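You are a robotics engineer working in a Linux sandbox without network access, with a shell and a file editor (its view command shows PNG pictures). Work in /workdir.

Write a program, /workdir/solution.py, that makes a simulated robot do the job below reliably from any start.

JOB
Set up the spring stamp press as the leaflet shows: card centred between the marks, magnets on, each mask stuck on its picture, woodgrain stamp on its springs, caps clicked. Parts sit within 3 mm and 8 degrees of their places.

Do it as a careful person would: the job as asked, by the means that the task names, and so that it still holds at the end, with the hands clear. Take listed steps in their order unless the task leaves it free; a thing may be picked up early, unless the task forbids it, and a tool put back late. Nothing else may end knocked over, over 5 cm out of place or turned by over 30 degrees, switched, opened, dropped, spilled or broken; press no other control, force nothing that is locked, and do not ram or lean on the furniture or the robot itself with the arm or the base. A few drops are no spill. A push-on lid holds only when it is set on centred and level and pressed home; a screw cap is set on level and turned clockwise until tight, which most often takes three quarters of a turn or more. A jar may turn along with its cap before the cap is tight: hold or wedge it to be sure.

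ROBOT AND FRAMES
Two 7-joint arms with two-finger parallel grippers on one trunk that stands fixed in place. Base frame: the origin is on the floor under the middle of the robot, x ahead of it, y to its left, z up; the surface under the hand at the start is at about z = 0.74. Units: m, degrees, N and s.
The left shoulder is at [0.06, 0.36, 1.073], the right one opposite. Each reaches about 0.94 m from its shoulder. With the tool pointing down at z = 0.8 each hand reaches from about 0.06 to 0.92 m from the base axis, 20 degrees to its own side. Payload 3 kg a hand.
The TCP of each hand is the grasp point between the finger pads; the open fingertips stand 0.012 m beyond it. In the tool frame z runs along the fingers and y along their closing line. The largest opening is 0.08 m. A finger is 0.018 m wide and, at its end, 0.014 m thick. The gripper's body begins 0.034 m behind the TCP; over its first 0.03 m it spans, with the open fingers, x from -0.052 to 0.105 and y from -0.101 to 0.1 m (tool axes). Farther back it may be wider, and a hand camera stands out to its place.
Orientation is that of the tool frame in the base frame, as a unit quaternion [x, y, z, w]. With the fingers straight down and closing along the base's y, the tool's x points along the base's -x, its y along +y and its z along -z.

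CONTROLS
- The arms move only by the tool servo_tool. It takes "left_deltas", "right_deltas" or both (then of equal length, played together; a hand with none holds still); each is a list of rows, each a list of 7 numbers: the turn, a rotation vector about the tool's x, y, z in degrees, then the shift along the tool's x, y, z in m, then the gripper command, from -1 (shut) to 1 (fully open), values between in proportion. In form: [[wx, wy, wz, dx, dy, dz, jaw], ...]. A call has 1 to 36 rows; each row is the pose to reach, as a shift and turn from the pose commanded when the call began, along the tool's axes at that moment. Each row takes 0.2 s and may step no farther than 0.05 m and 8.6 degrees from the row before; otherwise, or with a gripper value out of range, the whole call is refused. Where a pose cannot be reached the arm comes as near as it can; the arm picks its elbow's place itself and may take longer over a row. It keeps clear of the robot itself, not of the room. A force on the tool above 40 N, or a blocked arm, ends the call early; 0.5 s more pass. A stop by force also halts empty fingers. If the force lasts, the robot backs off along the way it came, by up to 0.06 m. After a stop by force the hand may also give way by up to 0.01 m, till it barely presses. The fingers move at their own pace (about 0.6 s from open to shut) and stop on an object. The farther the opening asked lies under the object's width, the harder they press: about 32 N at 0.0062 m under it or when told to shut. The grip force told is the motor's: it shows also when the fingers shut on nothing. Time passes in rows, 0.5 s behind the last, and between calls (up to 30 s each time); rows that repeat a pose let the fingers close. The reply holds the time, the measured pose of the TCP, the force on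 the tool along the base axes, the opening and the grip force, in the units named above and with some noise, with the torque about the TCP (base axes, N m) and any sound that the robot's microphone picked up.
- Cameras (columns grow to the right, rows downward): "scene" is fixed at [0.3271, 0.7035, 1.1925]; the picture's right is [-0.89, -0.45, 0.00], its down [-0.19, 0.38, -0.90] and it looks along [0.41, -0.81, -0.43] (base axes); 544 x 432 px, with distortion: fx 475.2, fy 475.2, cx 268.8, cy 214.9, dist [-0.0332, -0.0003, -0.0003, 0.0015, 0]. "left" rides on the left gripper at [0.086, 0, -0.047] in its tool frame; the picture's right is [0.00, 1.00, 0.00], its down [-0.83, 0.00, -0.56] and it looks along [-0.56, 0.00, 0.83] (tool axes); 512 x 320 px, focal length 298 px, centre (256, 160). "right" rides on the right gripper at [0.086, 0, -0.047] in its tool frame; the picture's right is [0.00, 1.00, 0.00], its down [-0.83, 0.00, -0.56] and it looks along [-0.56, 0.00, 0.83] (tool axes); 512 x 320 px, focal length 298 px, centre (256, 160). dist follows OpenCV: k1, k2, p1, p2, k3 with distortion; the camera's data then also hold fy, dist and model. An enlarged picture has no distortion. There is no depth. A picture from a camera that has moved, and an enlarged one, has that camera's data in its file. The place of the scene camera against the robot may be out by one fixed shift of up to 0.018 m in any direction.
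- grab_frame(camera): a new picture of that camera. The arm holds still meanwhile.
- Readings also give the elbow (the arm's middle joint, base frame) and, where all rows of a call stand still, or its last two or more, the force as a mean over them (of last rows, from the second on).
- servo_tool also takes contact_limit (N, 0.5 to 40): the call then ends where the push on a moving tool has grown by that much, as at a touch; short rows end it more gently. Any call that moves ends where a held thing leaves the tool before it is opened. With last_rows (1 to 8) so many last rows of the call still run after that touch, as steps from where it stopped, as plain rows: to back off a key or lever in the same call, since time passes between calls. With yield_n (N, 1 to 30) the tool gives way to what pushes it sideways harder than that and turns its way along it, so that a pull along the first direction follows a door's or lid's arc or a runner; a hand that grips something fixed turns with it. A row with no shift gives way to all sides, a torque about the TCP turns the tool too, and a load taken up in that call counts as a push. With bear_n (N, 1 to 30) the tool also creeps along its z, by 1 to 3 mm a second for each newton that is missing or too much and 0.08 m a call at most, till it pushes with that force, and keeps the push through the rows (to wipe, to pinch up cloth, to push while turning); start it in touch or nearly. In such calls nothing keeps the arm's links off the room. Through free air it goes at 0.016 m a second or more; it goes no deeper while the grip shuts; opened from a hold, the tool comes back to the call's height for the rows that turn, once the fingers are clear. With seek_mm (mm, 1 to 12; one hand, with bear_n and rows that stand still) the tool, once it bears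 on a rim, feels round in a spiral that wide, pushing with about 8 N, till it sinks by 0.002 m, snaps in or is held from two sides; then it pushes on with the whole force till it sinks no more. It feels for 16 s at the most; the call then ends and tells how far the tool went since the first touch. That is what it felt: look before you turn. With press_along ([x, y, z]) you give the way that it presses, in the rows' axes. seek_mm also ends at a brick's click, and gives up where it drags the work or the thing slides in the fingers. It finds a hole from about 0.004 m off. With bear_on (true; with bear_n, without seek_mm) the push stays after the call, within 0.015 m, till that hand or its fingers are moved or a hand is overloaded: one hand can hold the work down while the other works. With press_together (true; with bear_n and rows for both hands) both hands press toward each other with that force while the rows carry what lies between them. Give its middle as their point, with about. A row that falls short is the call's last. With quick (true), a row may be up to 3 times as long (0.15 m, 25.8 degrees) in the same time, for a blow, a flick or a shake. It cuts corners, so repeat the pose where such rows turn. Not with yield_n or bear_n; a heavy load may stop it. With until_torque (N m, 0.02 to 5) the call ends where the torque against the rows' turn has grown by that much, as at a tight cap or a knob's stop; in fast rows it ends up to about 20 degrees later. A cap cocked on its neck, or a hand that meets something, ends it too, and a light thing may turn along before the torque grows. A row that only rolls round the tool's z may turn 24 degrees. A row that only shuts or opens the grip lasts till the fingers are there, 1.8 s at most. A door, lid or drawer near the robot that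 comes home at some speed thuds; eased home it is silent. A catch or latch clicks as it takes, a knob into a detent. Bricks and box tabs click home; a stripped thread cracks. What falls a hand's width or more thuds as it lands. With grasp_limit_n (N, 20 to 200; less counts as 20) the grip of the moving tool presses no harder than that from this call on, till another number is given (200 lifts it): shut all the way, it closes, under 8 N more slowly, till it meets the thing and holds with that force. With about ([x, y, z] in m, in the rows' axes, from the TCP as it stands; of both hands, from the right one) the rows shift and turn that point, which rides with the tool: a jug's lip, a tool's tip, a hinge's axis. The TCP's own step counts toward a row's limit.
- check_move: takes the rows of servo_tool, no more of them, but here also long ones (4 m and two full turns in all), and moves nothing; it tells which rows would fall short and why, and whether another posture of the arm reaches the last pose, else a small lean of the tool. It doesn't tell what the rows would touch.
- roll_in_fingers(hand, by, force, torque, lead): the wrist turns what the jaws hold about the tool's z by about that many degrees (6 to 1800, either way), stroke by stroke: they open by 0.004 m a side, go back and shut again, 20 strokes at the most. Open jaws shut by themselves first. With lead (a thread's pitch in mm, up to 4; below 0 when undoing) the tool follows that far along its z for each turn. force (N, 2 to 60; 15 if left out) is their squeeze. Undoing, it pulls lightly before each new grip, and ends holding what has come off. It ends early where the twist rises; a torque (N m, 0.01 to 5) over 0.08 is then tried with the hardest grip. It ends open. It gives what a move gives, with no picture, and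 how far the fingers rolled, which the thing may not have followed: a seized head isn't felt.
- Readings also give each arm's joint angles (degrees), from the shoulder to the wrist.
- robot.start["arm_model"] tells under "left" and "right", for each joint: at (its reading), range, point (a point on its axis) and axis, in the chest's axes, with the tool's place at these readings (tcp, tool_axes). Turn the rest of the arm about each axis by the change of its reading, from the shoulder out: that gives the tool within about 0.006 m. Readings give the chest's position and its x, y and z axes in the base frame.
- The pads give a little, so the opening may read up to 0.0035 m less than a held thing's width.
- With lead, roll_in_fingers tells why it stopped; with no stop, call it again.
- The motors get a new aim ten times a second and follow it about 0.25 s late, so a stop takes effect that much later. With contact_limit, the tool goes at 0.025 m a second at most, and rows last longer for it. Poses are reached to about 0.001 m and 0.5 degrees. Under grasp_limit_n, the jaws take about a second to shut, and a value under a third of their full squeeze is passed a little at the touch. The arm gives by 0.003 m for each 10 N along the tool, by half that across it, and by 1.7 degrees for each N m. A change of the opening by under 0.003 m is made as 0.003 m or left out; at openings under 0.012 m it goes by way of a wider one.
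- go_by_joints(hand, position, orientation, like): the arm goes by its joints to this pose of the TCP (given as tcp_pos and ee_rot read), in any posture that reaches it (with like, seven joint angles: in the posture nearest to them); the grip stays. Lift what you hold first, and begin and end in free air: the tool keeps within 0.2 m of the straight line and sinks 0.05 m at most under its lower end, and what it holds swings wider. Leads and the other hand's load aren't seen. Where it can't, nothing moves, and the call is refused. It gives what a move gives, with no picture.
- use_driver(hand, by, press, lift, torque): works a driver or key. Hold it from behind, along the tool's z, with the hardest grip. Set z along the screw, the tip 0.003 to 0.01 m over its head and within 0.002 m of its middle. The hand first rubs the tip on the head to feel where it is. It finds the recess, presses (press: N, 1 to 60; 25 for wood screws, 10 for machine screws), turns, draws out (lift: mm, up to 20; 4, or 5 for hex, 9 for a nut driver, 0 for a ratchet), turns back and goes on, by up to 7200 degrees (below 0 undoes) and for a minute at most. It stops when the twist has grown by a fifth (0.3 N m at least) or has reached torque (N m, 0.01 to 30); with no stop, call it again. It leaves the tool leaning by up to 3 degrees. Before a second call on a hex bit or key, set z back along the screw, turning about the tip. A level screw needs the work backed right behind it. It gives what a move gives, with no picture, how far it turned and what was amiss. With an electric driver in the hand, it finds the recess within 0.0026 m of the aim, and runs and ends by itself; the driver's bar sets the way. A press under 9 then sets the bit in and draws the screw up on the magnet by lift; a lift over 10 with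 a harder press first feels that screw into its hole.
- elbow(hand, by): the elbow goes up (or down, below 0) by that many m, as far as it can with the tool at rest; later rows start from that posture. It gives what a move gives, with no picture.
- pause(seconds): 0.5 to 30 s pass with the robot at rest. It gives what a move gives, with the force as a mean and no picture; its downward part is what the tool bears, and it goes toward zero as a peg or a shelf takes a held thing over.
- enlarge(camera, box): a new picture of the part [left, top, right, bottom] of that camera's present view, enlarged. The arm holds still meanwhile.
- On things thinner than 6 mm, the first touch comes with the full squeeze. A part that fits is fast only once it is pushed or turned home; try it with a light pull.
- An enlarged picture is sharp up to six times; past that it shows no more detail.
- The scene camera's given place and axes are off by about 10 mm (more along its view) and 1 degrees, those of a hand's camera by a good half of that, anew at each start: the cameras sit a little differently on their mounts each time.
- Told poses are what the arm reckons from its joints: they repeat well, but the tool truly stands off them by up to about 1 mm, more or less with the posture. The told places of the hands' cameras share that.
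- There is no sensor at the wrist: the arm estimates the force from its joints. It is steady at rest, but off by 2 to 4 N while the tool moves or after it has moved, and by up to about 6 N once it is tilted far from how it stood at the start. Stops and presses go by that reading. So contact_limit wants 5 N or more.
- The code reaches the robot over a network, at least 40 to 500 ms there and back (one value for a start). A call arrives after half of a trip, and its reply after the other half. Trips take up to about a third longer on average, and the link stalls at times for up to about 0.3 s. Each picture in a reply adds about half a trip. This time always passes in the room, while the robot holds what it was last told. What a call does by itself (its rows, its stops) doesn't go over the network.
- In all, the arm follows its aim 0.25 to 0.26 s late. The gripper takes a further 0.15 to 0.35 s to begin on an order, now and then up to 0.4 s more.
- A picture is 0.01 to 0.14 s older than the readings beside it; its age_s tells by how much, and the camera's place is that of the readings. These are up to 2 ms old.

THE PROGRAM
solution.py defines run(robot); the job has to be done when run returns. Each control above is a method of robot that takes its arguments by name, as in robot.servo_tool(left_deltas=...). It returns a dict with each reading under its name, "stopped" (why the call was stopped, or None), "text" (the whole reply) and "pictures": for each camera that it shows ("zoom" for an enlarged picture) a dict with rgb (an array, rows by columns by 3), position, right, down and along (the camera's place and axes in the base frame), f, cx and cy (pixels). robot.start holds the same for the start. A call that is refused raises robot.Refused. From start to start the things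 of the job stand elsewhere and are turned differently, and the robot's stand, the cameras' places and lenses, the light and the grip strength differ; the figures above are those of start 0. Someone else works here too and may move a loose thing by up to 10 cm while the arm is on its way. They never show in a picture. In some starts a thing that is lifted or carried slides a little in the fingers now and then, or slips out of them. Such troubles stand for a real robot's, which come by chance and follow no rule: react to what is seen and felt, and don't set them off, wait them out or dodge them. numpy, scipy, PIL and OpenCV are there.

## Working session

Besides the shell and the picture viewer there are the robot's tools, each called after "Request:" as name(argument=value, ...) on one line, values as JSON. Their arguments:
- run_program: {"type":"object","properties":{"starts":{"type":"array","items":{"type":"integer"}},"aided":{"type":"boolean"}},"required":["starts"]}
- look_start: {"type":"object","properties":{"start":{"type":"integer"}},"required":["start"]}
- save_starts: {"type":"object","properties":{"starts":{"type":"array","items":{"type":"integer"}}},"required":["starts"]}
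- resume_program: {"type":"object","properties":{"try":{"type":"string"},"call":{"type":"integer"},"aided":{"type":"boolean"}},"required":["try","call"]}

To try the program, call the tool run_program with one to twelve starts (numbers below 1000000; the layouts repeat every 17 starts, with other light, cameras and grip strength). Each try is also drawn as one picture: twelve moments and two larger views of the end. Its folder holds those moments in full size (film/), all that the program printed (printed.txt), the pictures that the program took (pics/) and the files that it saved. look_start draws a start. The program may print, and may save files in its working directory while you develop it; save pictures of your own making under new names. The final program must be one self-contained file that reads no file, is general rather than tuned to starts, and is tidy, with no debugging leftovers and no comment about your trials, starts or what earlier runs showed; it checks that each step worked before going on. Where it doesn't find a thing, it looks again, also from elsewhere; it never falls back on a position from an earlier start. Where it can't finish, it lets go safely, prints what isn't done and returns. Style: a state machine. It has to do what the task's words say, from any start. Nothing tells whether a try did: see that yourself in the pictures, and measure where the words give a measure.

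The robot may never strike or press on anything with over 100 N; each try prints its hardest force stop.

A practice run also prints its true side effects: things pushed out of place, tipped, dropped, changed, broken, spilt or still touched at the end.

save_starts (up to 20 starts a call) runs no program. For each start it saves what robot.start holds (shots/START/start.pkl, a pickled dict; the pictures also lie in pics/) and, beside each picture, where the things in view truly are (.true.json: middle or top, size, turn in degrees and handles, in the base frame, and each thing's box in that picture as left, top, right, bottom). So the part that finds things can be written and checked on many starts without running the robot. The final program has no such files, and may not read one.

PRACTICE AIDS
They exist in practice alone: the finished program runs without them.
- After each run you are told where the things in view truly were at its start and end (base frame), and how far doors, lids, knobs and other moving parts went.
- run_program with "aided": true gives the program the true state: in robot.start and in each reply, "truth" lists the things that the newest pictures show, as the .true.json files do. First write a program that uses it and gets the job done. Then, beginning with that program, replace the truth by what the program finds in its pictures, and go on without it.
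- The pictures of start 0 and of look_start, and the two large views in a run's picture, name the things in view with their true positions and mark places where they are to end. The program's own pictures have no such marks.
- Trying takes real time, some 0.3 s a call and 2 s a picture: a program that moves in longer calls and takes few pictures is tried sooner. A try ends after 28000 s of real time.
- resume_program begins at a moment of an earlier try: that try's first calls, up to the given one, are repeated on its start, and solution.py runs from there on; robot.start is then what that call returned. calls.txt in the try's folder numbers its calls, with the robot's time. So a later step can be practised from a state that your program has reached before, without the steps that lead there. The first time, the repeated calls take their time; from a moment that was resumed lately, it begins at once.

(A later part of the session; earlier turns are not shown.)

```bash
cd /workdir && ls && wc -l src/*.py && cat build
```

```text
build
cal6.pkl
card.npy
d0.py
dev.py
e1.py
e2.py
e3.py
e4.py
ed.py
lib0.py
m1.py
m2.py
m3.py
m4.py
m5.py
m6.py
masks.pkl
masks.txt
outl.pkl
pics
runs
shots
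sol.py
solution.py
src
start0
t1.py
t2.py
t3.py
t4.py
t5.py
t6.py
t7.py
t8.py
t9.py
tile.py
tru.py
v
x
   22 src/10_head.py
   98 src/20_geometry.py
  251 src/30_seeing.py
  243 src/40_things.py
   61 src/50_calibration.py
   57 src/55_bench.py
  274 src/60_arm.py
  311 src/70_steps.py
  240 src/80_job.py
 1557 total
#!/bin/sh
cd /workdir; python3 - "$@" <<'P'
import glob,sys
t='\n\n'.join(open(f).read().rstrip('\n')+'\n' for f in sorted(glob.glob('src/*.py')))
open('sol.py','w').write(t)
for f in sys.argv[1:]: t+='\n\n'+open(f).read()
open('solution.py','w').write(t); compile(t,'solution.py','exec')
P
```

```bash
cd /workdir && cat src/10_head.py src/20_geometry.py src/30_seeing.py
```

```text
"""Sets up the spring stamp press as its leaflet shows.

Lengths are in metres and angles in degrees; the shapes of things are written in millimetres.
The frame of the press lies in the middle of its platen, x to the right, y to the far post.
"""
import itertools

import cv2
import numpy as np
from numpy.linalg import norm
from scipy import ndimage
from scipy.optimize import least_squares
from scipy.sparse.csgraph import connected_components
from scipy.spatial import cKDTree
from scipy.spatial.transform import Rotation

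MM = 0.001
UP = np.array([0.0, 0.0, 1.0])


class Trouble(Exception):
    """A step did not work."""
# ---------------------------------------------------------------- geometry

def turn(x=0.0, y=0.0, z=0.0):
    return Rotation.from_rotvec([x, y, z], degrees=True).as_matrix()


def turn_of(matrix):
    return Rotation.from_matrix(matrix).as_rotvec(degrees=True)


def wrap(angle):
    return (angle + 180.0) % 360.0 - 180.0


def heading(vector):
    return np.degrees(np.arctan2(vector[1], vector[0]))


def mm(*values):
    return np.array(values, float) * MM


class Pose:
    """A frame. Calling it carries points from that frame into its parent frame."""

    def __init__(self, p=(0.0, 0.0, 0.0), axes=None):
        self.p = np.array(p, float)
        self.axes = np.eye(3) if axes is None else axes

    def __call__(self, points):
        return np.asarray(points) @ self.axes.T + self.p

    def __mul__(self, other):
        return Pose(self(other.p), self.axes @ other.axes)

    def local(self, points):
        return (np.asarray(points) - self.p) @ self.axes

    def inverse(self):
        return Pose(-self.p @ self.axes, self.axes.T)

    def shifted(self, shift):
        return Pose(self.p + shift, self.axes)

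    def nudged(self, step):
        """Shifted along (mm) and turned about (degrees) its own axes."""
        return self * Pose(np.asarray(step[:3]) * MM, turn(*step[3:]))

    @property
    def yaw(self):
        return heading(self.axes[:, 0])

    @property
    def tilt(self):
        return np.degrees(np.arccos(np.clip(self.axes[2, 2], -1, 1)))


def level(p, yaw=0.0):
    return Pose(p, turn(z=yaw))


def box(xs, ys, zs):
    return mm(*itertools.product(xs, ys, zs))


def ring(radius, z, centre=(0.0, 0.0), count=24):
    angle = np.linspace(0, 2 * np.pi, count + 1)
    return np.c_[centre[0] + radius * np.cos(angle), centre[1] + radius * np.sin(angle),
                 np.full(count + 1, z)] * MM


def lathe(*profile):
    """The corners of a round solid, from the (radius, height) pairs of its profile."""
    return np.concatenate([ring(radius, z)[:-1] for radius, z in profile])


def pieces(chain, length):
    """Cuts a chain of points into short straight pieces, each a pair of points."""
    cut = [np.linspace(a, b, max(1, round(norm(b - a) / length)) + 1)
           for a, b in zip(chain[:-1], chain[1:])]
    return np.concatenate([np.stack([points[:-1], points[1:]], 1) for points in cut])


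def rectangle(half_x, half_y, z=0.0, centre=(0.0, 0.0)):
    """Its corners as a closed chain, clockwise from above."""
    signs = np.array([(1, 1), (1, -1), (-1, -1), (-1, 1), (1, 1)])
    return np.c_[centre + signs * (half_x, half_y), np.full(5, z)] * MM


def wall(chain, height):
    """Points all over the upright wall, so many millimetres high, below a chain."""
    rim = pieces(chain, 4 * MM)[:, 0]
    return np.concatenate([rim - UP * depth * MM for depth in np.arange(0, height, 4)])


def apart(a, b):
    """The distance between two points, or rows of points, as seen from above."""
    return norm(np.subtract(a, b)[..., :2], axis=-1)
# ---------------------------------------------------------------- pictures

def ramp(value, low, high):
    return np.clip((value - low) / (high - low), 0, 1)


def filtered(image, operation, size):
    return cv2.morphologyEx(image, operation, np.ones((size, size), np.uint8))


def low(r, g, b):
    return np.minimum(np.minimum(r, g), b)


def high(r, g, b):
    return np.maximum(np.maximum(r, g), b)


def grey(*rgb):
    return ramp((low(*rgb) + 0.05) / (high(*rgb) + 0.05), 0.67, 0.85)


def steel(*rgb):
    rough = filtered(np.log(low(*rgb) + 0.1), cv2.MORPH_GRADIENT, 3)
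    return grey(*rgb) * ramp(rough, 0.05, 0.3)


FEATURES = {
    "white": low,
    "steel": steel,
    "black": lambda r, g, b: grey(r, g, b) * ramp(-high(r, g, b), -0.47, -0.37),
    "dark": lambda r, g, b: -np.log(high(r, g, b) + 0.05),
    "paper": lambda r, g, b: 2 * low(r, g, b) - high(r, g, b),
    "pale": lambda r, g, b: (np.minimum(r, b) + 0.02) / (high(r, g, b) + 0.02),
    "lines": lambda r, g, b: ramp(filtered(np.minimum(r, b), cv2.MORPH_TOPHAT, 7), 0.02, 0.2),
    "gold": lambda r, g, b: np.minimum(r, 1.3 * g) - b,
    "ochre": lambda r, g, b: (np.minimum(r, 1.3 * g) - b) / (r + 0.1),
    "yellow": lambda r, g, b: ramp((np.minimum(r, 1.3 * g) - b) / (r + 0.1), 0.4, 0.55),
    "red": lambda r, g, b: (r - g - abs(g - b)) / (r + 0.15),
    "scarlet": lambda r, g, b: ramp((r - g - abs(g - b)) / (r + 0.15), 0.2, 0.45),
    "blue": lambda r, g, b: b - 0.75 * r,
    "sky": lambda r, g, b: ramp(np.minimum(b - r, 3 * (b - g)), 0.06, 0.14) * ramp(g, 0.3, 0.44),
}


def sample(image, pixels):
    grid = pixels.reshape(len(pixels), -1, 2).astype(np.float32)
    values = cv2.remap(image, grid[..., 0], grid[..., 1], cv2.INTER_LINEAR)
    return values.reshape(pixels.shape[:-1] + image.shape[2:])


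class View:
    """A picture of a hand camera, with the camera's place corrected by its mount."""

    def __init__(self, picture, mount, tool=Pose(), fingers=()):
        self.tool, self.fingers = tool, fingers
        axes = np.c_[picture["right"], picture["down"], picture["along"]]
        self.told = Pose(picture["position"], Rotation.from_matrix(axes).as_matrix())
        self.pose = self.told * mount
        self.f = picture["f"]
        self.centre = np.array([picture["cx"], picture["cy"]]) - 0.5
        self.rgb = np.asarray(picture["rgb"], np.float32) / 255
        self.size = np.array(self.rgb.shape[1::-1])
        self.features = {"colour": self.rgb}

    def feature(self, name):
        if name not in self.features:
            self.features[name] = FEATURES[name](*cv2.split(self.rgb))
        return self.features[name]

    def pixels(self, points):
        seen = self.pose.local(points)
        return seen[..., :2] / np.maximum(seen[..., 2:], MM) * self.f + self.centre

    def inside(self, pixels, margin=0):
        return ((pixels >= margin) & (pixels <= self.size - 1 - margin)).all(-1)

    def shows(self, points):
        """Which points lie within the picture and not behind the fingers."""
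        shown = self.inside(self.pixels(points), 3)
        eye = self.tool.local(self.pose.p)
        rays = self.tool.local(points) - eye + 1e-9
        for corners in self.fingers:
            first, last = np.sort([(corner - eye) / rays for corner in corners], axis=0)
            shown &= first.max(-1) > np.minimum(last.min(-1), 1)
        return shown

    def rays(self, pixels):
        flat = (np.asarray(pixels, float) - self.centre) / self.f
        return np.concatenate([flat, np.ones_like(flat[..., :1])], -1) @ self.pose.axes.T

    def at_height(self, pixels, z):
        rays = self.rays(pixels)
        return self.pose.p + rays * (z - self.pose.p[2]) / rays[..., 2:]

    def scale(self, point):
        """Pixels to the metre at that point."""
        return self.f / np.maximum(self.pose.local(point)[..., 2], 10 * MM)

    def plan(self, feature, frame, grid):
        """A feature as it would look from above, on a grid of points of that frame."""
        return sample(self.feature(feature), self.pixels(frame(grid)))


def square(half, step):
    """A grid of points round the origin: x grows with the column and y with the row."""
    ticks = np.arange(-round(half / step), round(half / step) + 1) * step
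    x, y = np.meshgrid(ticks, ticks)
    return np.dstack([x, y, np.zeros_like(x)])


def drawn(chains, half, step, filled=True):
    """Outlines drawn on the grid that square() gives."""
    middle = round(half / step)
    canvas = np.zeros((2 * middle + 1,) * 2, np.uint8)
    for chain in chains:
        corners = [np.round((chain[:, :2] / step + middle) * 16).astype(np.int32)]
        if filled:
            cv2.fillPoly(canvas, corners, 255, cv2.LINE_8, 4)
        else:
            cv2.polylines(canvas, corners, False, 255, 1, cv2.LINE_AA, 4)
    return canvas.astype(np.float32) / 255


def contrast(shape, around):
    """A filter that answers with a shape's mean value less that of the band around it."""
    band = ndimage.maximum_filter(shape, 2 * around + 1) * (1 - shape)
    return shape / shape.sum() - band / band.sum()


def spinning(kernel):
    """A function that gives the kernel turned to any yaw."""
    middle = (len(kernel) // 2,) * 2
    return lambda yaw: cv2.warpAffine(kernel, cv2.getRotationMatrix2D(middle, -float(yaw), 1),
                                      kernel.shape)


def patches(view, feature, z, narrowest):
    """The middle and the area (square mm) of each patch of a feature, taken to lie at height z."""
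    size = max(2, round(narrowest * MM * view.scale(view.at_height(view.centre, z))))
    image = filtered((view.feature(feature) > 0.5).astype(np.uint8), cv2.MORPH_CLOSE, size // 3 | 1)
    _, _, stats, middles = cv2.connectedComponentsWithStats(filtered(image, cv2.MORPH_OPEN, size))
    points = view.at_height(middles[1:], z)
    return zip(points, stats[1:, cv2.CC_STAT_AREA] / (view.scale(points) * MM) ** 2)


def scan(view, frame, half, step, yaws, **filters):
    """For each yaw, the pose near a frame in which the filters answer most; the best come first.

    Each filter is named after a feature and is a function that gives the kernel for a yaw.
    """
    grid = square(half, step)
    plans = {name: view.plan(name, frame, grid) for name in filters}
    found = []
    for yaw in yaws:
        score = sum(cv2.filter2D(plans[name], -1, filters[name](yaw)) for name in filters)
        peak = np.unravel_index(score.argmax(), score.shape)
        found.append((frame * level(grid[peak], yaw), score[peak]))
    return ranked(found, -np.inf)


def ranked(found, least):
    """Of (pose, score) pairs, the poses that score more than `least`, the best first."""
    return [pose for pose, score in sorted(found, key=lambda pair: -pair[1]) if score > least]


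def silhouette(view, pose, solid, length):
    """The outline of a convex solid in a view, as pieces in the solid's own frame."""
    hull = cv2.convexHull(view.pixels(pose(solid)).astype(np.float32), returnPoints=False).ravel()
    return pieces(solid[np.r_[hull, hull[0]]], length)


class Trace:
    """Where a view shows pieces of a thing's outline, sought to both sides of their places.

    An "edge" has more of the feature inside than outside, a "line" is a thin stripe of it
    and a "change" is a step of either sign.
    """

    def __init__(self, view, pose, reach, outline, feature, kind="edge", least=0.06):
        outline = outline[view.shows(pose(outline)).all(1)]
        self.view, self.sought = view, len(outline)
        self.points, self.normals, self.found = np.zeros((0, 3)), np.zeros((0, 2)), np.zeros((0, 2))
        self.scale = view.scale(pose(outline.mean((0, 1))) if len(outline) else pose.p)
        if not len(outline):
            return
        ends = view.pixels(pose(outline))
        along = ends[:, 1] - ends[:, 0]
        normals = along[:, ::-1] * (1, -1) / (norm(along, axis=1, keepdims=True) + 1e-9)
        width = 2 * max(0.9, self.scale * (0.4 if kind == "line" else 0.15) * MM)
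        span, pad = int(2 * max(reach * self.scale, 2)), int(3 * width)
        offsets = np.arange(-span - pad, span + pad + 1) / 2
        feet = ends[:, :1] + along[:, None] * np.linspace(0.1, 0.9, 5)[:, None]
        grid = feet[:, :, None] + normals[:, None, None] * offsets[:, None]
        profile = sample(view.feature(feature), np.clip(grid, 0, view.size - 1)).mean(1)
        order = 2 if kind == "line" else 1
        answer = -ndimage.gaussian_filter1d(profile, width, 1, order) * 2.5 * width ** order
        if kind == "change":
            answer = norm(answer.reshape(len(ends), len(offsets), -1), axis=2)
        answer, offsets = answer[:, pad:-pad], offsets[pad:-pad]
        k = (answer * (1 - 0.5 * (2 * offsets / span) ** 2))[:, 1:-1].argmax(1) + 1
        rows = np.arange(len(k))
        for _ in range(3):
            k = np.clip(k + np.sign(answer[rows, k + 1] - answer[rows, k - 1]).astype(int)
                        * (np.maximum(answer[rows, k + 1], answer[rows, k - 1]) > answer[rows, k]),
                        1, len(offsets) - 2)
        before, peak, after = (answer[rows, k + side] for side in (-1, 0, 1))
        keep = (peak > least) & (peak >= np.maximum(before, after))
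        shift = offsets[k] + (after - before) / (4 * (2 * peak - before - after) + 1e-9)
        self.points, self.normals = outline.mean(1)[keep], normals[keep]
        self.found = (ends.mean(1) + normals * shift[:, None])[keep]

    def misses(self, pose):
        """How far (mm) the outline in that pose lies from what was found."""
        off = self.view.pixels(pose(self.points)) - self.found
        return (off * self.normals).sum(1) / self.scale / MM


def misses(traces, pose):
    return np.concatenate([trace.misses(pose) for trace in traces])


def traced(views, model, pose, reach):
    return [Trace(view, pose, reach * MM, *part) for view in views for part in model(view, pose)]


def share_near(traces, pose, within):
    near = sum((abs(t.misses(pose)) < max(within, 0.7 / t.scale / MM)).sum() for t in traces)
    return near / max(sum(trace.sought for trace in traces), 8)


def support(view, model, pose, within=0.7):
    """The share of a model's edges that a view shows within so many mm of their places."""
    return share_near(traced([view], model, pose, 2 * within), pose, within)


def fit(views, model, pose, free, reaches, within=0.5, damping=0.02):
    """Refines a pose by a model's edges; also tells what share of them bear the result out.

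    `free` names what may change: x, y, z for shifts and X, Y, Z for turns, in the thing's axes.
    """
    chosen = np.eye(6)[["xyzXYZ".index(name) for name in free]]
    for reach in reaches:
        traces = traced(views, model, pose, reach)
        if len(misses(traces, pose)) < 2 * len(free):
            return pose, 0.0
        step = least_squares(lambda v: np.r_[misses(traces, pose.nudged(v @ chosen)), damping * v],
                             np.zeros(len(free)), loss="cauchy", f_scale=max(0.3, reach / 4),
                             xtol=1e-3, max_nfev=25).x
        pose = pose.nudged(step @ chosen)
    return pose, share_near(traces, pose, within)
```

```bash
cd /workdir && cat src/40_things.py src/50_calibration.py src/55_bench.py
```

```text
# ---------------------------------------------------------------- the things of the kit

TABLE_ROUGHLY = 0.74
PLATEN_HEIGHT = 16 * MM     # above the table
POST_TIP = 49.5 * MM        # above the platen
RULER = box((-82.6, -70.4), (-82, 82), (-4, 4.2))
CORNER_MARKS = [mm((55 * x, 57 * y, 0), (55 * x, 71 * y, 0), (41 * x, 71 * y, 0))
                for x in (-1, 1) for y in (-1, 1)]
CROSS_LINES = [mm((0, -80, 0), (0, 80, 0)), mm((-68, 0, 0), (68, 0, 0))]
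PRESS_BULK = np.concatenate([wall(ring(4, 49.5, (0, y), 8), 50) for y in (-100, 100)]
                            + [wall(rectangle(6, 82, 4.2, (-76.5, 0)), 4)])


def bare_press_model(view, pose):
    marks = np.concatenate([pieces(mark, 3.5 * MM) for mark in CORNER_MARKS])
    marks = marks[norm(abs(marks.mean(1)) - mm(55, 71, 0), axis=1) > 3 * MM]
    cross = np.concatenate([pieces(line, 14 * MM) for line in CROSS_LINES])
    return [(marks, "white", "line", 0.04), (cross, "white", "line", 0.015),
            (silhouette(view, pose, RULER, 12 * MM), "gold")]


def covered_press_model(view, pose):
    """What a card leaves to be seen of the press: the ruler and the ends of the cross lines."""
    cross = np.concatenate([pieces(line, 3 * MM) for line in CROSS_LINES])
    cross = cross[(abs(cross.mean(1)) > mm(57, 73, 1)).any(1)]
    return [(cross, "white", "line", 0.015), (silhouette(view, pose, RULER, 5 * MM), "gold")]


def guess_press(view, near, half, yaws):
    step, size = 2 * MM, 120 * MM
    ruler = contrast(drawn([RULER[[0, 2, 6, 4]]], size, step), 3)
    lines = contrast(drawn(CORNER_MARKS + CROSS_LINES, size, step, False), 4)
    return scan(view, near, half, step, yaws, yellow=spinning(ruler), lines=spinning(lines))[0]


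def find_bare_press(view, near, half, yaws):
    """The press's pose in a view whose camera need not be calibrated yet, or None."""
    pose, _ = fit([view], bare_press_model, guess_press(view, near, half, yaws), "xyzZ", (8, 5))
    pose, share = fit([view], bare_press_model, pose, "xyzXYZ", (3, 2))
    return pose if share > 0.7 else None


def hidden(view, pose, outline, solid, margin):
    """Which pieces of an outline a view shows within the outline of a solid."""
    hull = cv2.convexHull(view.pixels(pose(solid)).astype(np.float32))
    least = -margin * view.scale(pose.p)
    return np.array([max(cv2.pointPolygonTest(hull, tuple(end), True) for end in ends) > least
                     for ends in view.pixels(pose(outline))])


class Round:
    """A small round part that stands upright; its origin is the middle of its foot."""

    span, sure = 70 * MM, 0.7
    symmetries = [level((0, 0, 0), yaw) for yaw in range(0, 360, 15)]

    def __init__(self, name, cue, edges, play, profile):
        self.name, self.cue, self.edges, self.play = name, cue, edges, play
        self.solid = lathe(*profile)
        self.radius, self.height = np.max(profile, axis=0)
        self.middle = UP * self.solid[:, 2].mean()
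        self.bulk = wall(ring(self.radius, self.height, count=12), self.height)
        self.bounds = mm((-10, -10, 0), (10, 10, self.height))

    def model(self, view, pose):
        return [(silhouette(view, pose, self.solid, 4 * MM), *self.edges)]

    def guesses(self, view, ground):
        spots = patches(view, self.cue, ground + self.middle[2], 0.9 * self.radius)
        return ranked([fit([view], self.model, level(point - self.middle), "xy", (5, 3, 2), 1)
                       for point, area in spots
                       if 0.4 < area / (2 * self.radius * self.height) < 1.8], 0.5)

    def settle(self, views, guess):
        pose, _ = fit(views, self.model, guess, "xy", (5, 3))
        return self.refine(views, pose)

    def refine(self, views, pose):
        return fit(views, self.model, pose, "xyz", (3, 2, 1.5))

    def verify(self, view, target):
        return fit([view], self.model, target, self.play, (4, 3, 2, 1.5))


class Mask:
    """A blue sheet with an upright tab at its origin; its shape is in tenths of a millimetre."""

    span, sure = 70 * MM, 0.65
    symmetries = [Pose()]
    middle = mm(0, 0, 3)
    TAB = box((-6, 6), (-0.8, 0.8), (0, 16.4))
    bulk = wall(rectangle(6, 0.8, 16.4), 16)
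    bounds = mm((-24, -20, -0.5), (24, 20, 16.4))

    def __init__(self, name, place, vein, outline):
        self.name, self.place = name, mm(*place, 0)
        self.vein, self.outline = (np.c_[np.reshape(points, (-1, 2)), np.zeros(len(points) // 2)]
                                   * 0.1 * MM for points in (vein, outline + outline[:2]))
        self.area = cv2.contourArea((self.outline[:, :2] / MM).astype(np.float32))

    def model(self, view, pose):
        rim, vein = pieces(self.outline[::-1], 2 * MM), pieces(self.vein, 2 * MM)
        rim, vein = (part[~hidden(view, pose, part, self.TAB, 0.5 * MM)] for part in (rim, vein))
        return [(rim, "blue", "edge", 0.03), (vein, "dark", "line", 0.04),
                (silhouette(view, pose, self.TAB, 3 * MM), "colour", "change", 0.03)]

    def guesses(self, view, ground):
        return ranked([(level(point - self.middle), -abs(np.log(area / (0.9 * self.area + 50))))
                       for point, area in patches(view, "sky", ground + self.middle[2], 4)], -1)

    def settle(self, views, guess):
        view, step = views[0], 0.5 * MM

        def kernel(yaw):
            spin = level((0, 0, 0), yaw)
            tab = view.pixels(guess(spin(self.TAB))).astype(np.float32)
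            tab = guess.local(view.at_height(cv2.convexHull(tab)[:, 0], guess.p[2]))
            return contrast(drawn([spin(self.outline), tab], 30 * MM, step), 5)

        tries = []
        for pose in scan(view, guess, 38 * MM, step, range(0, 360, 6), blue=kernel):
            if len(tries) < 5 and all(abs(wrap(pose.yaw - other.yaw)) > 15 for other in tries):
                tries.append(pose)
        tries += [tries[0] * level((0, 0, 0), 180)]
        results = [fit(views, self.model, fit(views, self.model, pose, "xyzZ", (2.5, 1.5))[0],
                       "xyzZ", (0.8,), 0.3) for pose in tries]
        return max(results, key=lambda result: result[1])

    def refine(self, views, pose):
        return fit(views, self.model, pose, "xyzZ", (2.5, 1.5, 0.8))

    def verify(self, view, target):
        return fit([view], self.model, target, "xyZ", (3, 2, 1))


class Card:
    """The card; its origin is the middle of its printed face."""

    name = "card"
    span, sure = 0.3, 0.7
    middle = mm(0, 0, 0)
    OUTLINE = rectangle(54, 70)
    bulk = wall(OUTLINE, 1)
    bounds = mm((-54, -70, -1), (54, 70, 0))

    def model(self, view, pose):
        rim = pieces(self.OUTLINE, 7 * MM)
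        return [(rim[norm(abs(rim.mean(1)) - mm(54, 70, 0), axis=1) > 17 * MM], "white", "edge")]

    def guesses(self, view, ground):
        step = 3 * MM
        kernel = contrast(drawn([self.OUTLINE], 105 * MM, step), 4)
        near = level(view.at_height(view.centre, ground + 12 * MM))
        found = scan(view, near, 0.3, step, range(0, 180, 4), paper=spinning(kernel))[0]
        return ranked([self.settle([view], found)], 0.5)

    def settle(self, views, guess):
        pose, _ = fit(views, self.model, guess, "xyzZ", (12, 8, 5))
        pose, share = fit(views, self.model, pose, "xyzZ", (2, 1.5))
        ink = np.concatenate([pieces(mask.outline + mask.place, MM)[:, 0] for mask in MASKS])
        ways = [pose, pose * level((0, 0, 0), 180)]
        darkness = [views[0].plan("dark", way, ink[:, None]).mean() for way in ways]
        return ways[np.argmax(darkness)], share

    def refine(self, views, pose):
        return fit(views, self.model, pose, "xyzZ", (4, 2, 1.5))

    def verify(self, view, target):
        kernel = contrast(drawn([self.OUTLINE], 104 * MM, 2 * MM), 4)
        pose = scan(view, target, 0.14, 2 * MM, range(-30, 31, 3), paper=spinning(kernel))[0]
        return fit([view], self.model, pose, "xyZ", (4, 2, 1))


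class Bar:
    """The clear stamp bar; its origin is the middle of its plate's underside."""

    name = "stamp bar"
    span, sure = 0.3, 0.55
    symmetries = [Pose(), level((0, 0, 0), 180)]
    middle = mm(0, 0, 22)
    PLATE = box((-25.8, 25.8), (-114, 114), (0, 8))
    KNOB = lathe((10.8, 8), (14.8, 17.5), (14.8, 32.3), (13.1, 34.1))
    bulk = np.r_[wall(rectangle(26, 114, 8), 12), wall(ring(15, 34.5), 26)]
    bounds = mm((-26, -114, -3.5), (26, 114, 8))

    def knob_model(self, view, pose):
        return [(silhouette(view, pose, self.KNOB, 4 * MM), "dark", "edge", 0.15)]

    def model(self, view, pose):
        rim = silhouette(view, pose, self.PLATE, 8 * MM)
        rim = rim[~hidden(view, pose, rim, self.KNOB, MM)]
        return self.knob_model(view, pose) + [(rim, "pale", "edge", 0.02)]

    def guesses(self, view, ground):
        found = [fit([view], self.knob_model, level(point - self.middle), "xy", (6, 3), 1.5)
                 for point, area in patches(view, "black", ground + self.middle[2], 14)
                 if 400 < area < 1900]
        return ranked([self.settle([view], knob) for knob in ranked(found, 0.6)], 0.4)

    def settle(self, views, guess):
        step = 2 * MM
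        kernel = spinning(contrast(drawn([rectangle(26, 114)], 130 * MM, step), 4))
        plan = views[0].plan("pale", guess, square(130 * MM, step) + UP * 4 * MM)
        yaw = max(range(0, 180, 3), key=lambda yaw: (plan * kernel(yaw)).sum())
        pose, _ = fit(views, self.model, guess * level((0, 0, 0), yaw), "xyzZ", (12, 8))
        return fit(views, self.model, pose, "xyzXYZ", (8, 5, 3, 2), 0.7)

    def refine(self, views, pose):
        return fit(views, self.model, pose, "xyzXYZ", (4, 3, 2), 0.7)

    def verify(self, view, target):
        return fit([view], self.model, target, "xyzXZ", (4, 3, 2), 0.7, damping=0.5)


CARD, BAR = Card(), Bar()
MAGNET = Round("magnet", "scarlet", ("red", "edge", 0.12), "xy", [(6.5, 4), (6.5, 18.8), (5.5, 20)])
SPRING = Round("spring", "steel", ("paper", "edge", 0.04), "xyz", [(6.8, 0.5), (6.8, 31.5)])
CAP = Round("cap", "yellow", ("ochre", "edge", 0.08), "xyz", [(9, 0), (9, 16.8), (8, 18)])
MASKS = [
    Mask("beech mask", (29, -14), [150, 174, 40, 60, -78, -74],
         [162, 186, 22, 172, -19, 164, -71, 142, -120, 100, -148, 52, -160, 22, -168, -12, -175,
          -92, -174, -184, -101, -167, -1, -157, 44, -146, 71, -132, 94, -117, 130, -80, 162, -22,
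          170, -2, 176, 34, 176, 92]),
    Mask("birch mask", (-29, 4), [-155, -65, -85, -43, -35, 0],
         [-100, 156, -134, 110, -154, 70, -162, 32, -164, -66, -146, -86, -56, -152, -14, -168, 28,
          -166, -10, -126, 50, -122, 84, -106, 76, -88, 46, -64, 102, -58, 128, -44, 94, -20, 86,
          -8, 122, 2, 140, 18, 124, 40, 146, 54, 140, 74, 166, 90, 138, 104, 104, 98, 92, 120, 68,
          114, 60, 162, 40, 134, 18, 120, 6, 170, -38, 120, -68, 72, -80, 126]),
    Mask("maple mask", (17, 40), [-48, -143, -23, -70, 43, 60, 100, 157],
         [122, 198, 82, 186, 52, 168, 12, 172, -8, 150, -28, 94, -34, 96, -42, 130, -54, 140, -72,
          144, -104, 176, -142, 122, -168, 114, -168, 82, -152, 32, -158, 28, -214, 40, -234, 36,
          -200, -34, -202, -58, -180, -82, -164, -92, -178, -110, -172, -118, -122, -136, -46,
          -144, -8, -186, 10, -196, 24, -194, 36, -182, 62, -196, 86, -200, 112, -186, 138, -182,
          158, -168, 168, -154, 136, -120, 166, -114, 204, -94, 202, -74, 234, -22, 182, 8, 124,
          10, 150, 26, 170, 52, 174, 80, 162, 92, 132, 108, 138, 140, 126, 166]),
    Mask("small acorn mask", (-38, -53), [-45, 27, -20, 37, 5, 41, 30, 37, 48, 28],
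         [10, 94, 0, 83, -25, 72, -48, 54, -55, 44, -56, 24, -42, -30, -26, -68, -4, -89, 16, -95,
          24, -92, 39, -79, 48, -61, 56, -14, 56, 10, 52, 41, 44, 60]),
    Mask("large acorn mask", (-5, -40), [-58, 58, -35, 65, 5, 53, 45, 13, 74, -56],
         [92, 106, 74, 111, 60, 101, 48, 98, 6, 98, -22, 93, -42, 86, -60, 71, -66, 54, -90, 29,
          -112, -16, -114, -47, -112, -68, -96, -92, -70, -105, -42, -111, 5, -105, 50, -87, 92,
          -55, 110, -36, 116, -16, 112, 22, 92, 68]),
]
# ---------------------------------------------------------------- calibration and survey

def calibrated(sightings, platen=None):
    """A camera's mount and the press's pose, from (view, pose found in it) pairs.

    `platen` is the height at which the fingers felt the platen, if they have.
    """
    for view, _ in sightings:
        view.pose = view.told
    traces = [trace for view, pose in sightings
              for trace in traced([view], bare_press_model, pose, 2)]
    first = level(sightings[0][1].p, sightings[0][1].yaw)

    def unpack(v):
        return Pose().nudged(v[:6]), first.nudged([*v[6:9], 0, 0, v[9]])

    def residuals(v):
        mount, press = unpack(v)
        for view, _ in sightings:
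            view.pose = view.told * mount
        felt = np.full(30, 0 if platen is None else 0.3 * (press.p[2] - platen) / MM)
        return np.r_[misses(traces, press), felt, v[:3] / 15, v[3:6] / 0.6]

    rough = least_squares(residuals, np.zeros(10), loss="soft_l1").x
    result = least_squares(residuals, rough, loss="cauchy", f_scale=0.5)
    return *unpack(result.x), np.median(abs(misses(traces, unpack(result.x)[1])))


def standing_points(views, table):
    """Points of whatever stands well above the table, by stereo from shifted views."""
    first = views[0]
    pixels = np.dstack(np.meshgrid(*map(np.arange, first.size))).astype(float)
    heights = first.pose.p[2] - 1 / np.linspace(1 / (first.pose.p[2] - table),
                                                1 / (first.pose.p[2] - table - 0.17), 64)
    textures = []
    for view in views:
        image = np.log(cv2.GaussianBlur(view.rgb, (0, 0), 0.8) + 0.08)
        textures.append(image - cv2.GaussianBlur(image, (0, 0), 4))
    costs = []
    for z in heights:
        points = first.at_height(pixels, z)
        unlike = [abs(sample(texture, view.pixels(points)) - textures[0]).sum(2)
                  for view, texture in zip(views[1:], textures[1:])]
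        costs.append(cv2.blur(sum(unlike), (7, 7)))
    costs = np.array(costs)
    best = costs.argmin(0)
    rivals = np.where(abs(np.arange(len(heights))[:, None, None] - best) > 4, costs, np.inf)
    sure = (costs.min(0) + 0.01 < 0.65 * rivals.min(0)) & (heights[best] > table + 30 * MM)
    labels = np.where(sure, best, -50).astype(np.int16)
    cv2.filterSpeckles(labels, -50, 60, 1)
    chosen = (labels >= 0) & (first.rays(pixels)[..., 2] < 0)
    points = first.at_height(pixels[chosen], heights[best[chosen], None])
    return grounded(np.unique(np.round(points / (6 * MM)), axis=0) * 6 * MM, table)


def grounded(points, table):
    """Leaves out the small clusters of points that float in the air: they are false matches."""
    tree = cKDTree(points)
    _, labels = connected_components(tree.sparse_distance_matrix(tree, 19 * MM))
    footed = np.isin(labels, labels[points[:, 2] < table + 65 * MM])
    return points[footed | (np.bincount(labels)[labels] > 60)]
# ---------------------------------------------------------------- what stands where

class Bench:
    """The places of the press, of the kit's things and of whatever else stands in the way."""

    def __init__(self):
        self.press = None
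        self.card = Pose(mm(0, 0, 1))   # in the press's frame
        self.table = TABLE_ROUGHLY
        self.clutter = np.zeros((0, 3))
        self.seen = {}                  # thing: the poses in which it was last seen lying loose
        self.vacated = {"left": [], "right": []}
        self.seated = []                # (thing, pose in the press's frame)

    def put_press(self, pose):
        self.press, self.table = pose, pose.p[2] - PLATEN_HEIGHT

    def obstacles(self, without=None):
        """Points of everything in the way; `without` is the place of a thing to leave out."""
        if self.press is None:
            return self.clutter
        loose = [pose(thing.bulk) for thing, poses in self.seen.items() for pose in poses
                 if without is None or apart(pose.p, without) > 12 * MM]
        seated = [self.press(pose(thing.bulk)) for thing, pose in self.seated if thing is not CARD]
        return np.concatenate([self.clutter, self.press(PRESS_BULK), *loose, *seated])

    def sweep(self, pose, corners, margin):
        """Drops from the clutter what lies within a thing that is known in its own right."""
        points = pose.local(self.clutter)
        inside = ((points > corners.min(0) - margin) & (points < corners.max(0) + margin)).all(1)
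        self.clutter = self.clutter[~inside]

    def screened(self, view, point):
        """Whether something tall, such as the leaflet, stands between a camera and a point."""
        tall = self.clutter[self.clutter[:, 2] > self.table + 70 * MM] - view.pose.p
        sight = (point - view.pose.p) / norm(point - view.pose.p)
        return (norm(np.cross(tall, sight), axis=1) < 10 * MM).any()

    def is_seated(self, point):
        return any(apart(self.press(pose.p), point) < 9 * MM
                   for thing, pose in self.seated if thing is not CARD)

    def note(self, view, things):
        """Takes note of the loose things that a view shows, and forgets those that have gone."""
        for thing in things:
            unseen = [pose for pose in self.seen.get(thing, [])
                      if not view.shows(pose(thing.bounds)).all()]
            shown = [pose for pose in thing.guesses(view, self.table + 8 * MM)
                     if not self.screened(view, pose.p) and not self.is_seated(pose.p)]
            self.seen[thing] = shown + [old for old in unseen
                                        if all(apart(old.p, new.p) > 20 * MM for new in shown)]
            for pose in shown:
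                self.sweep(pose, thing.bulk, 15 * MM)

    def forget(self, point):
        self.seen = {thing: [pose for pose in poses if apart(pose.p, point) > 15 * MM]
                     for thing, poses in self.seen.items()}
```

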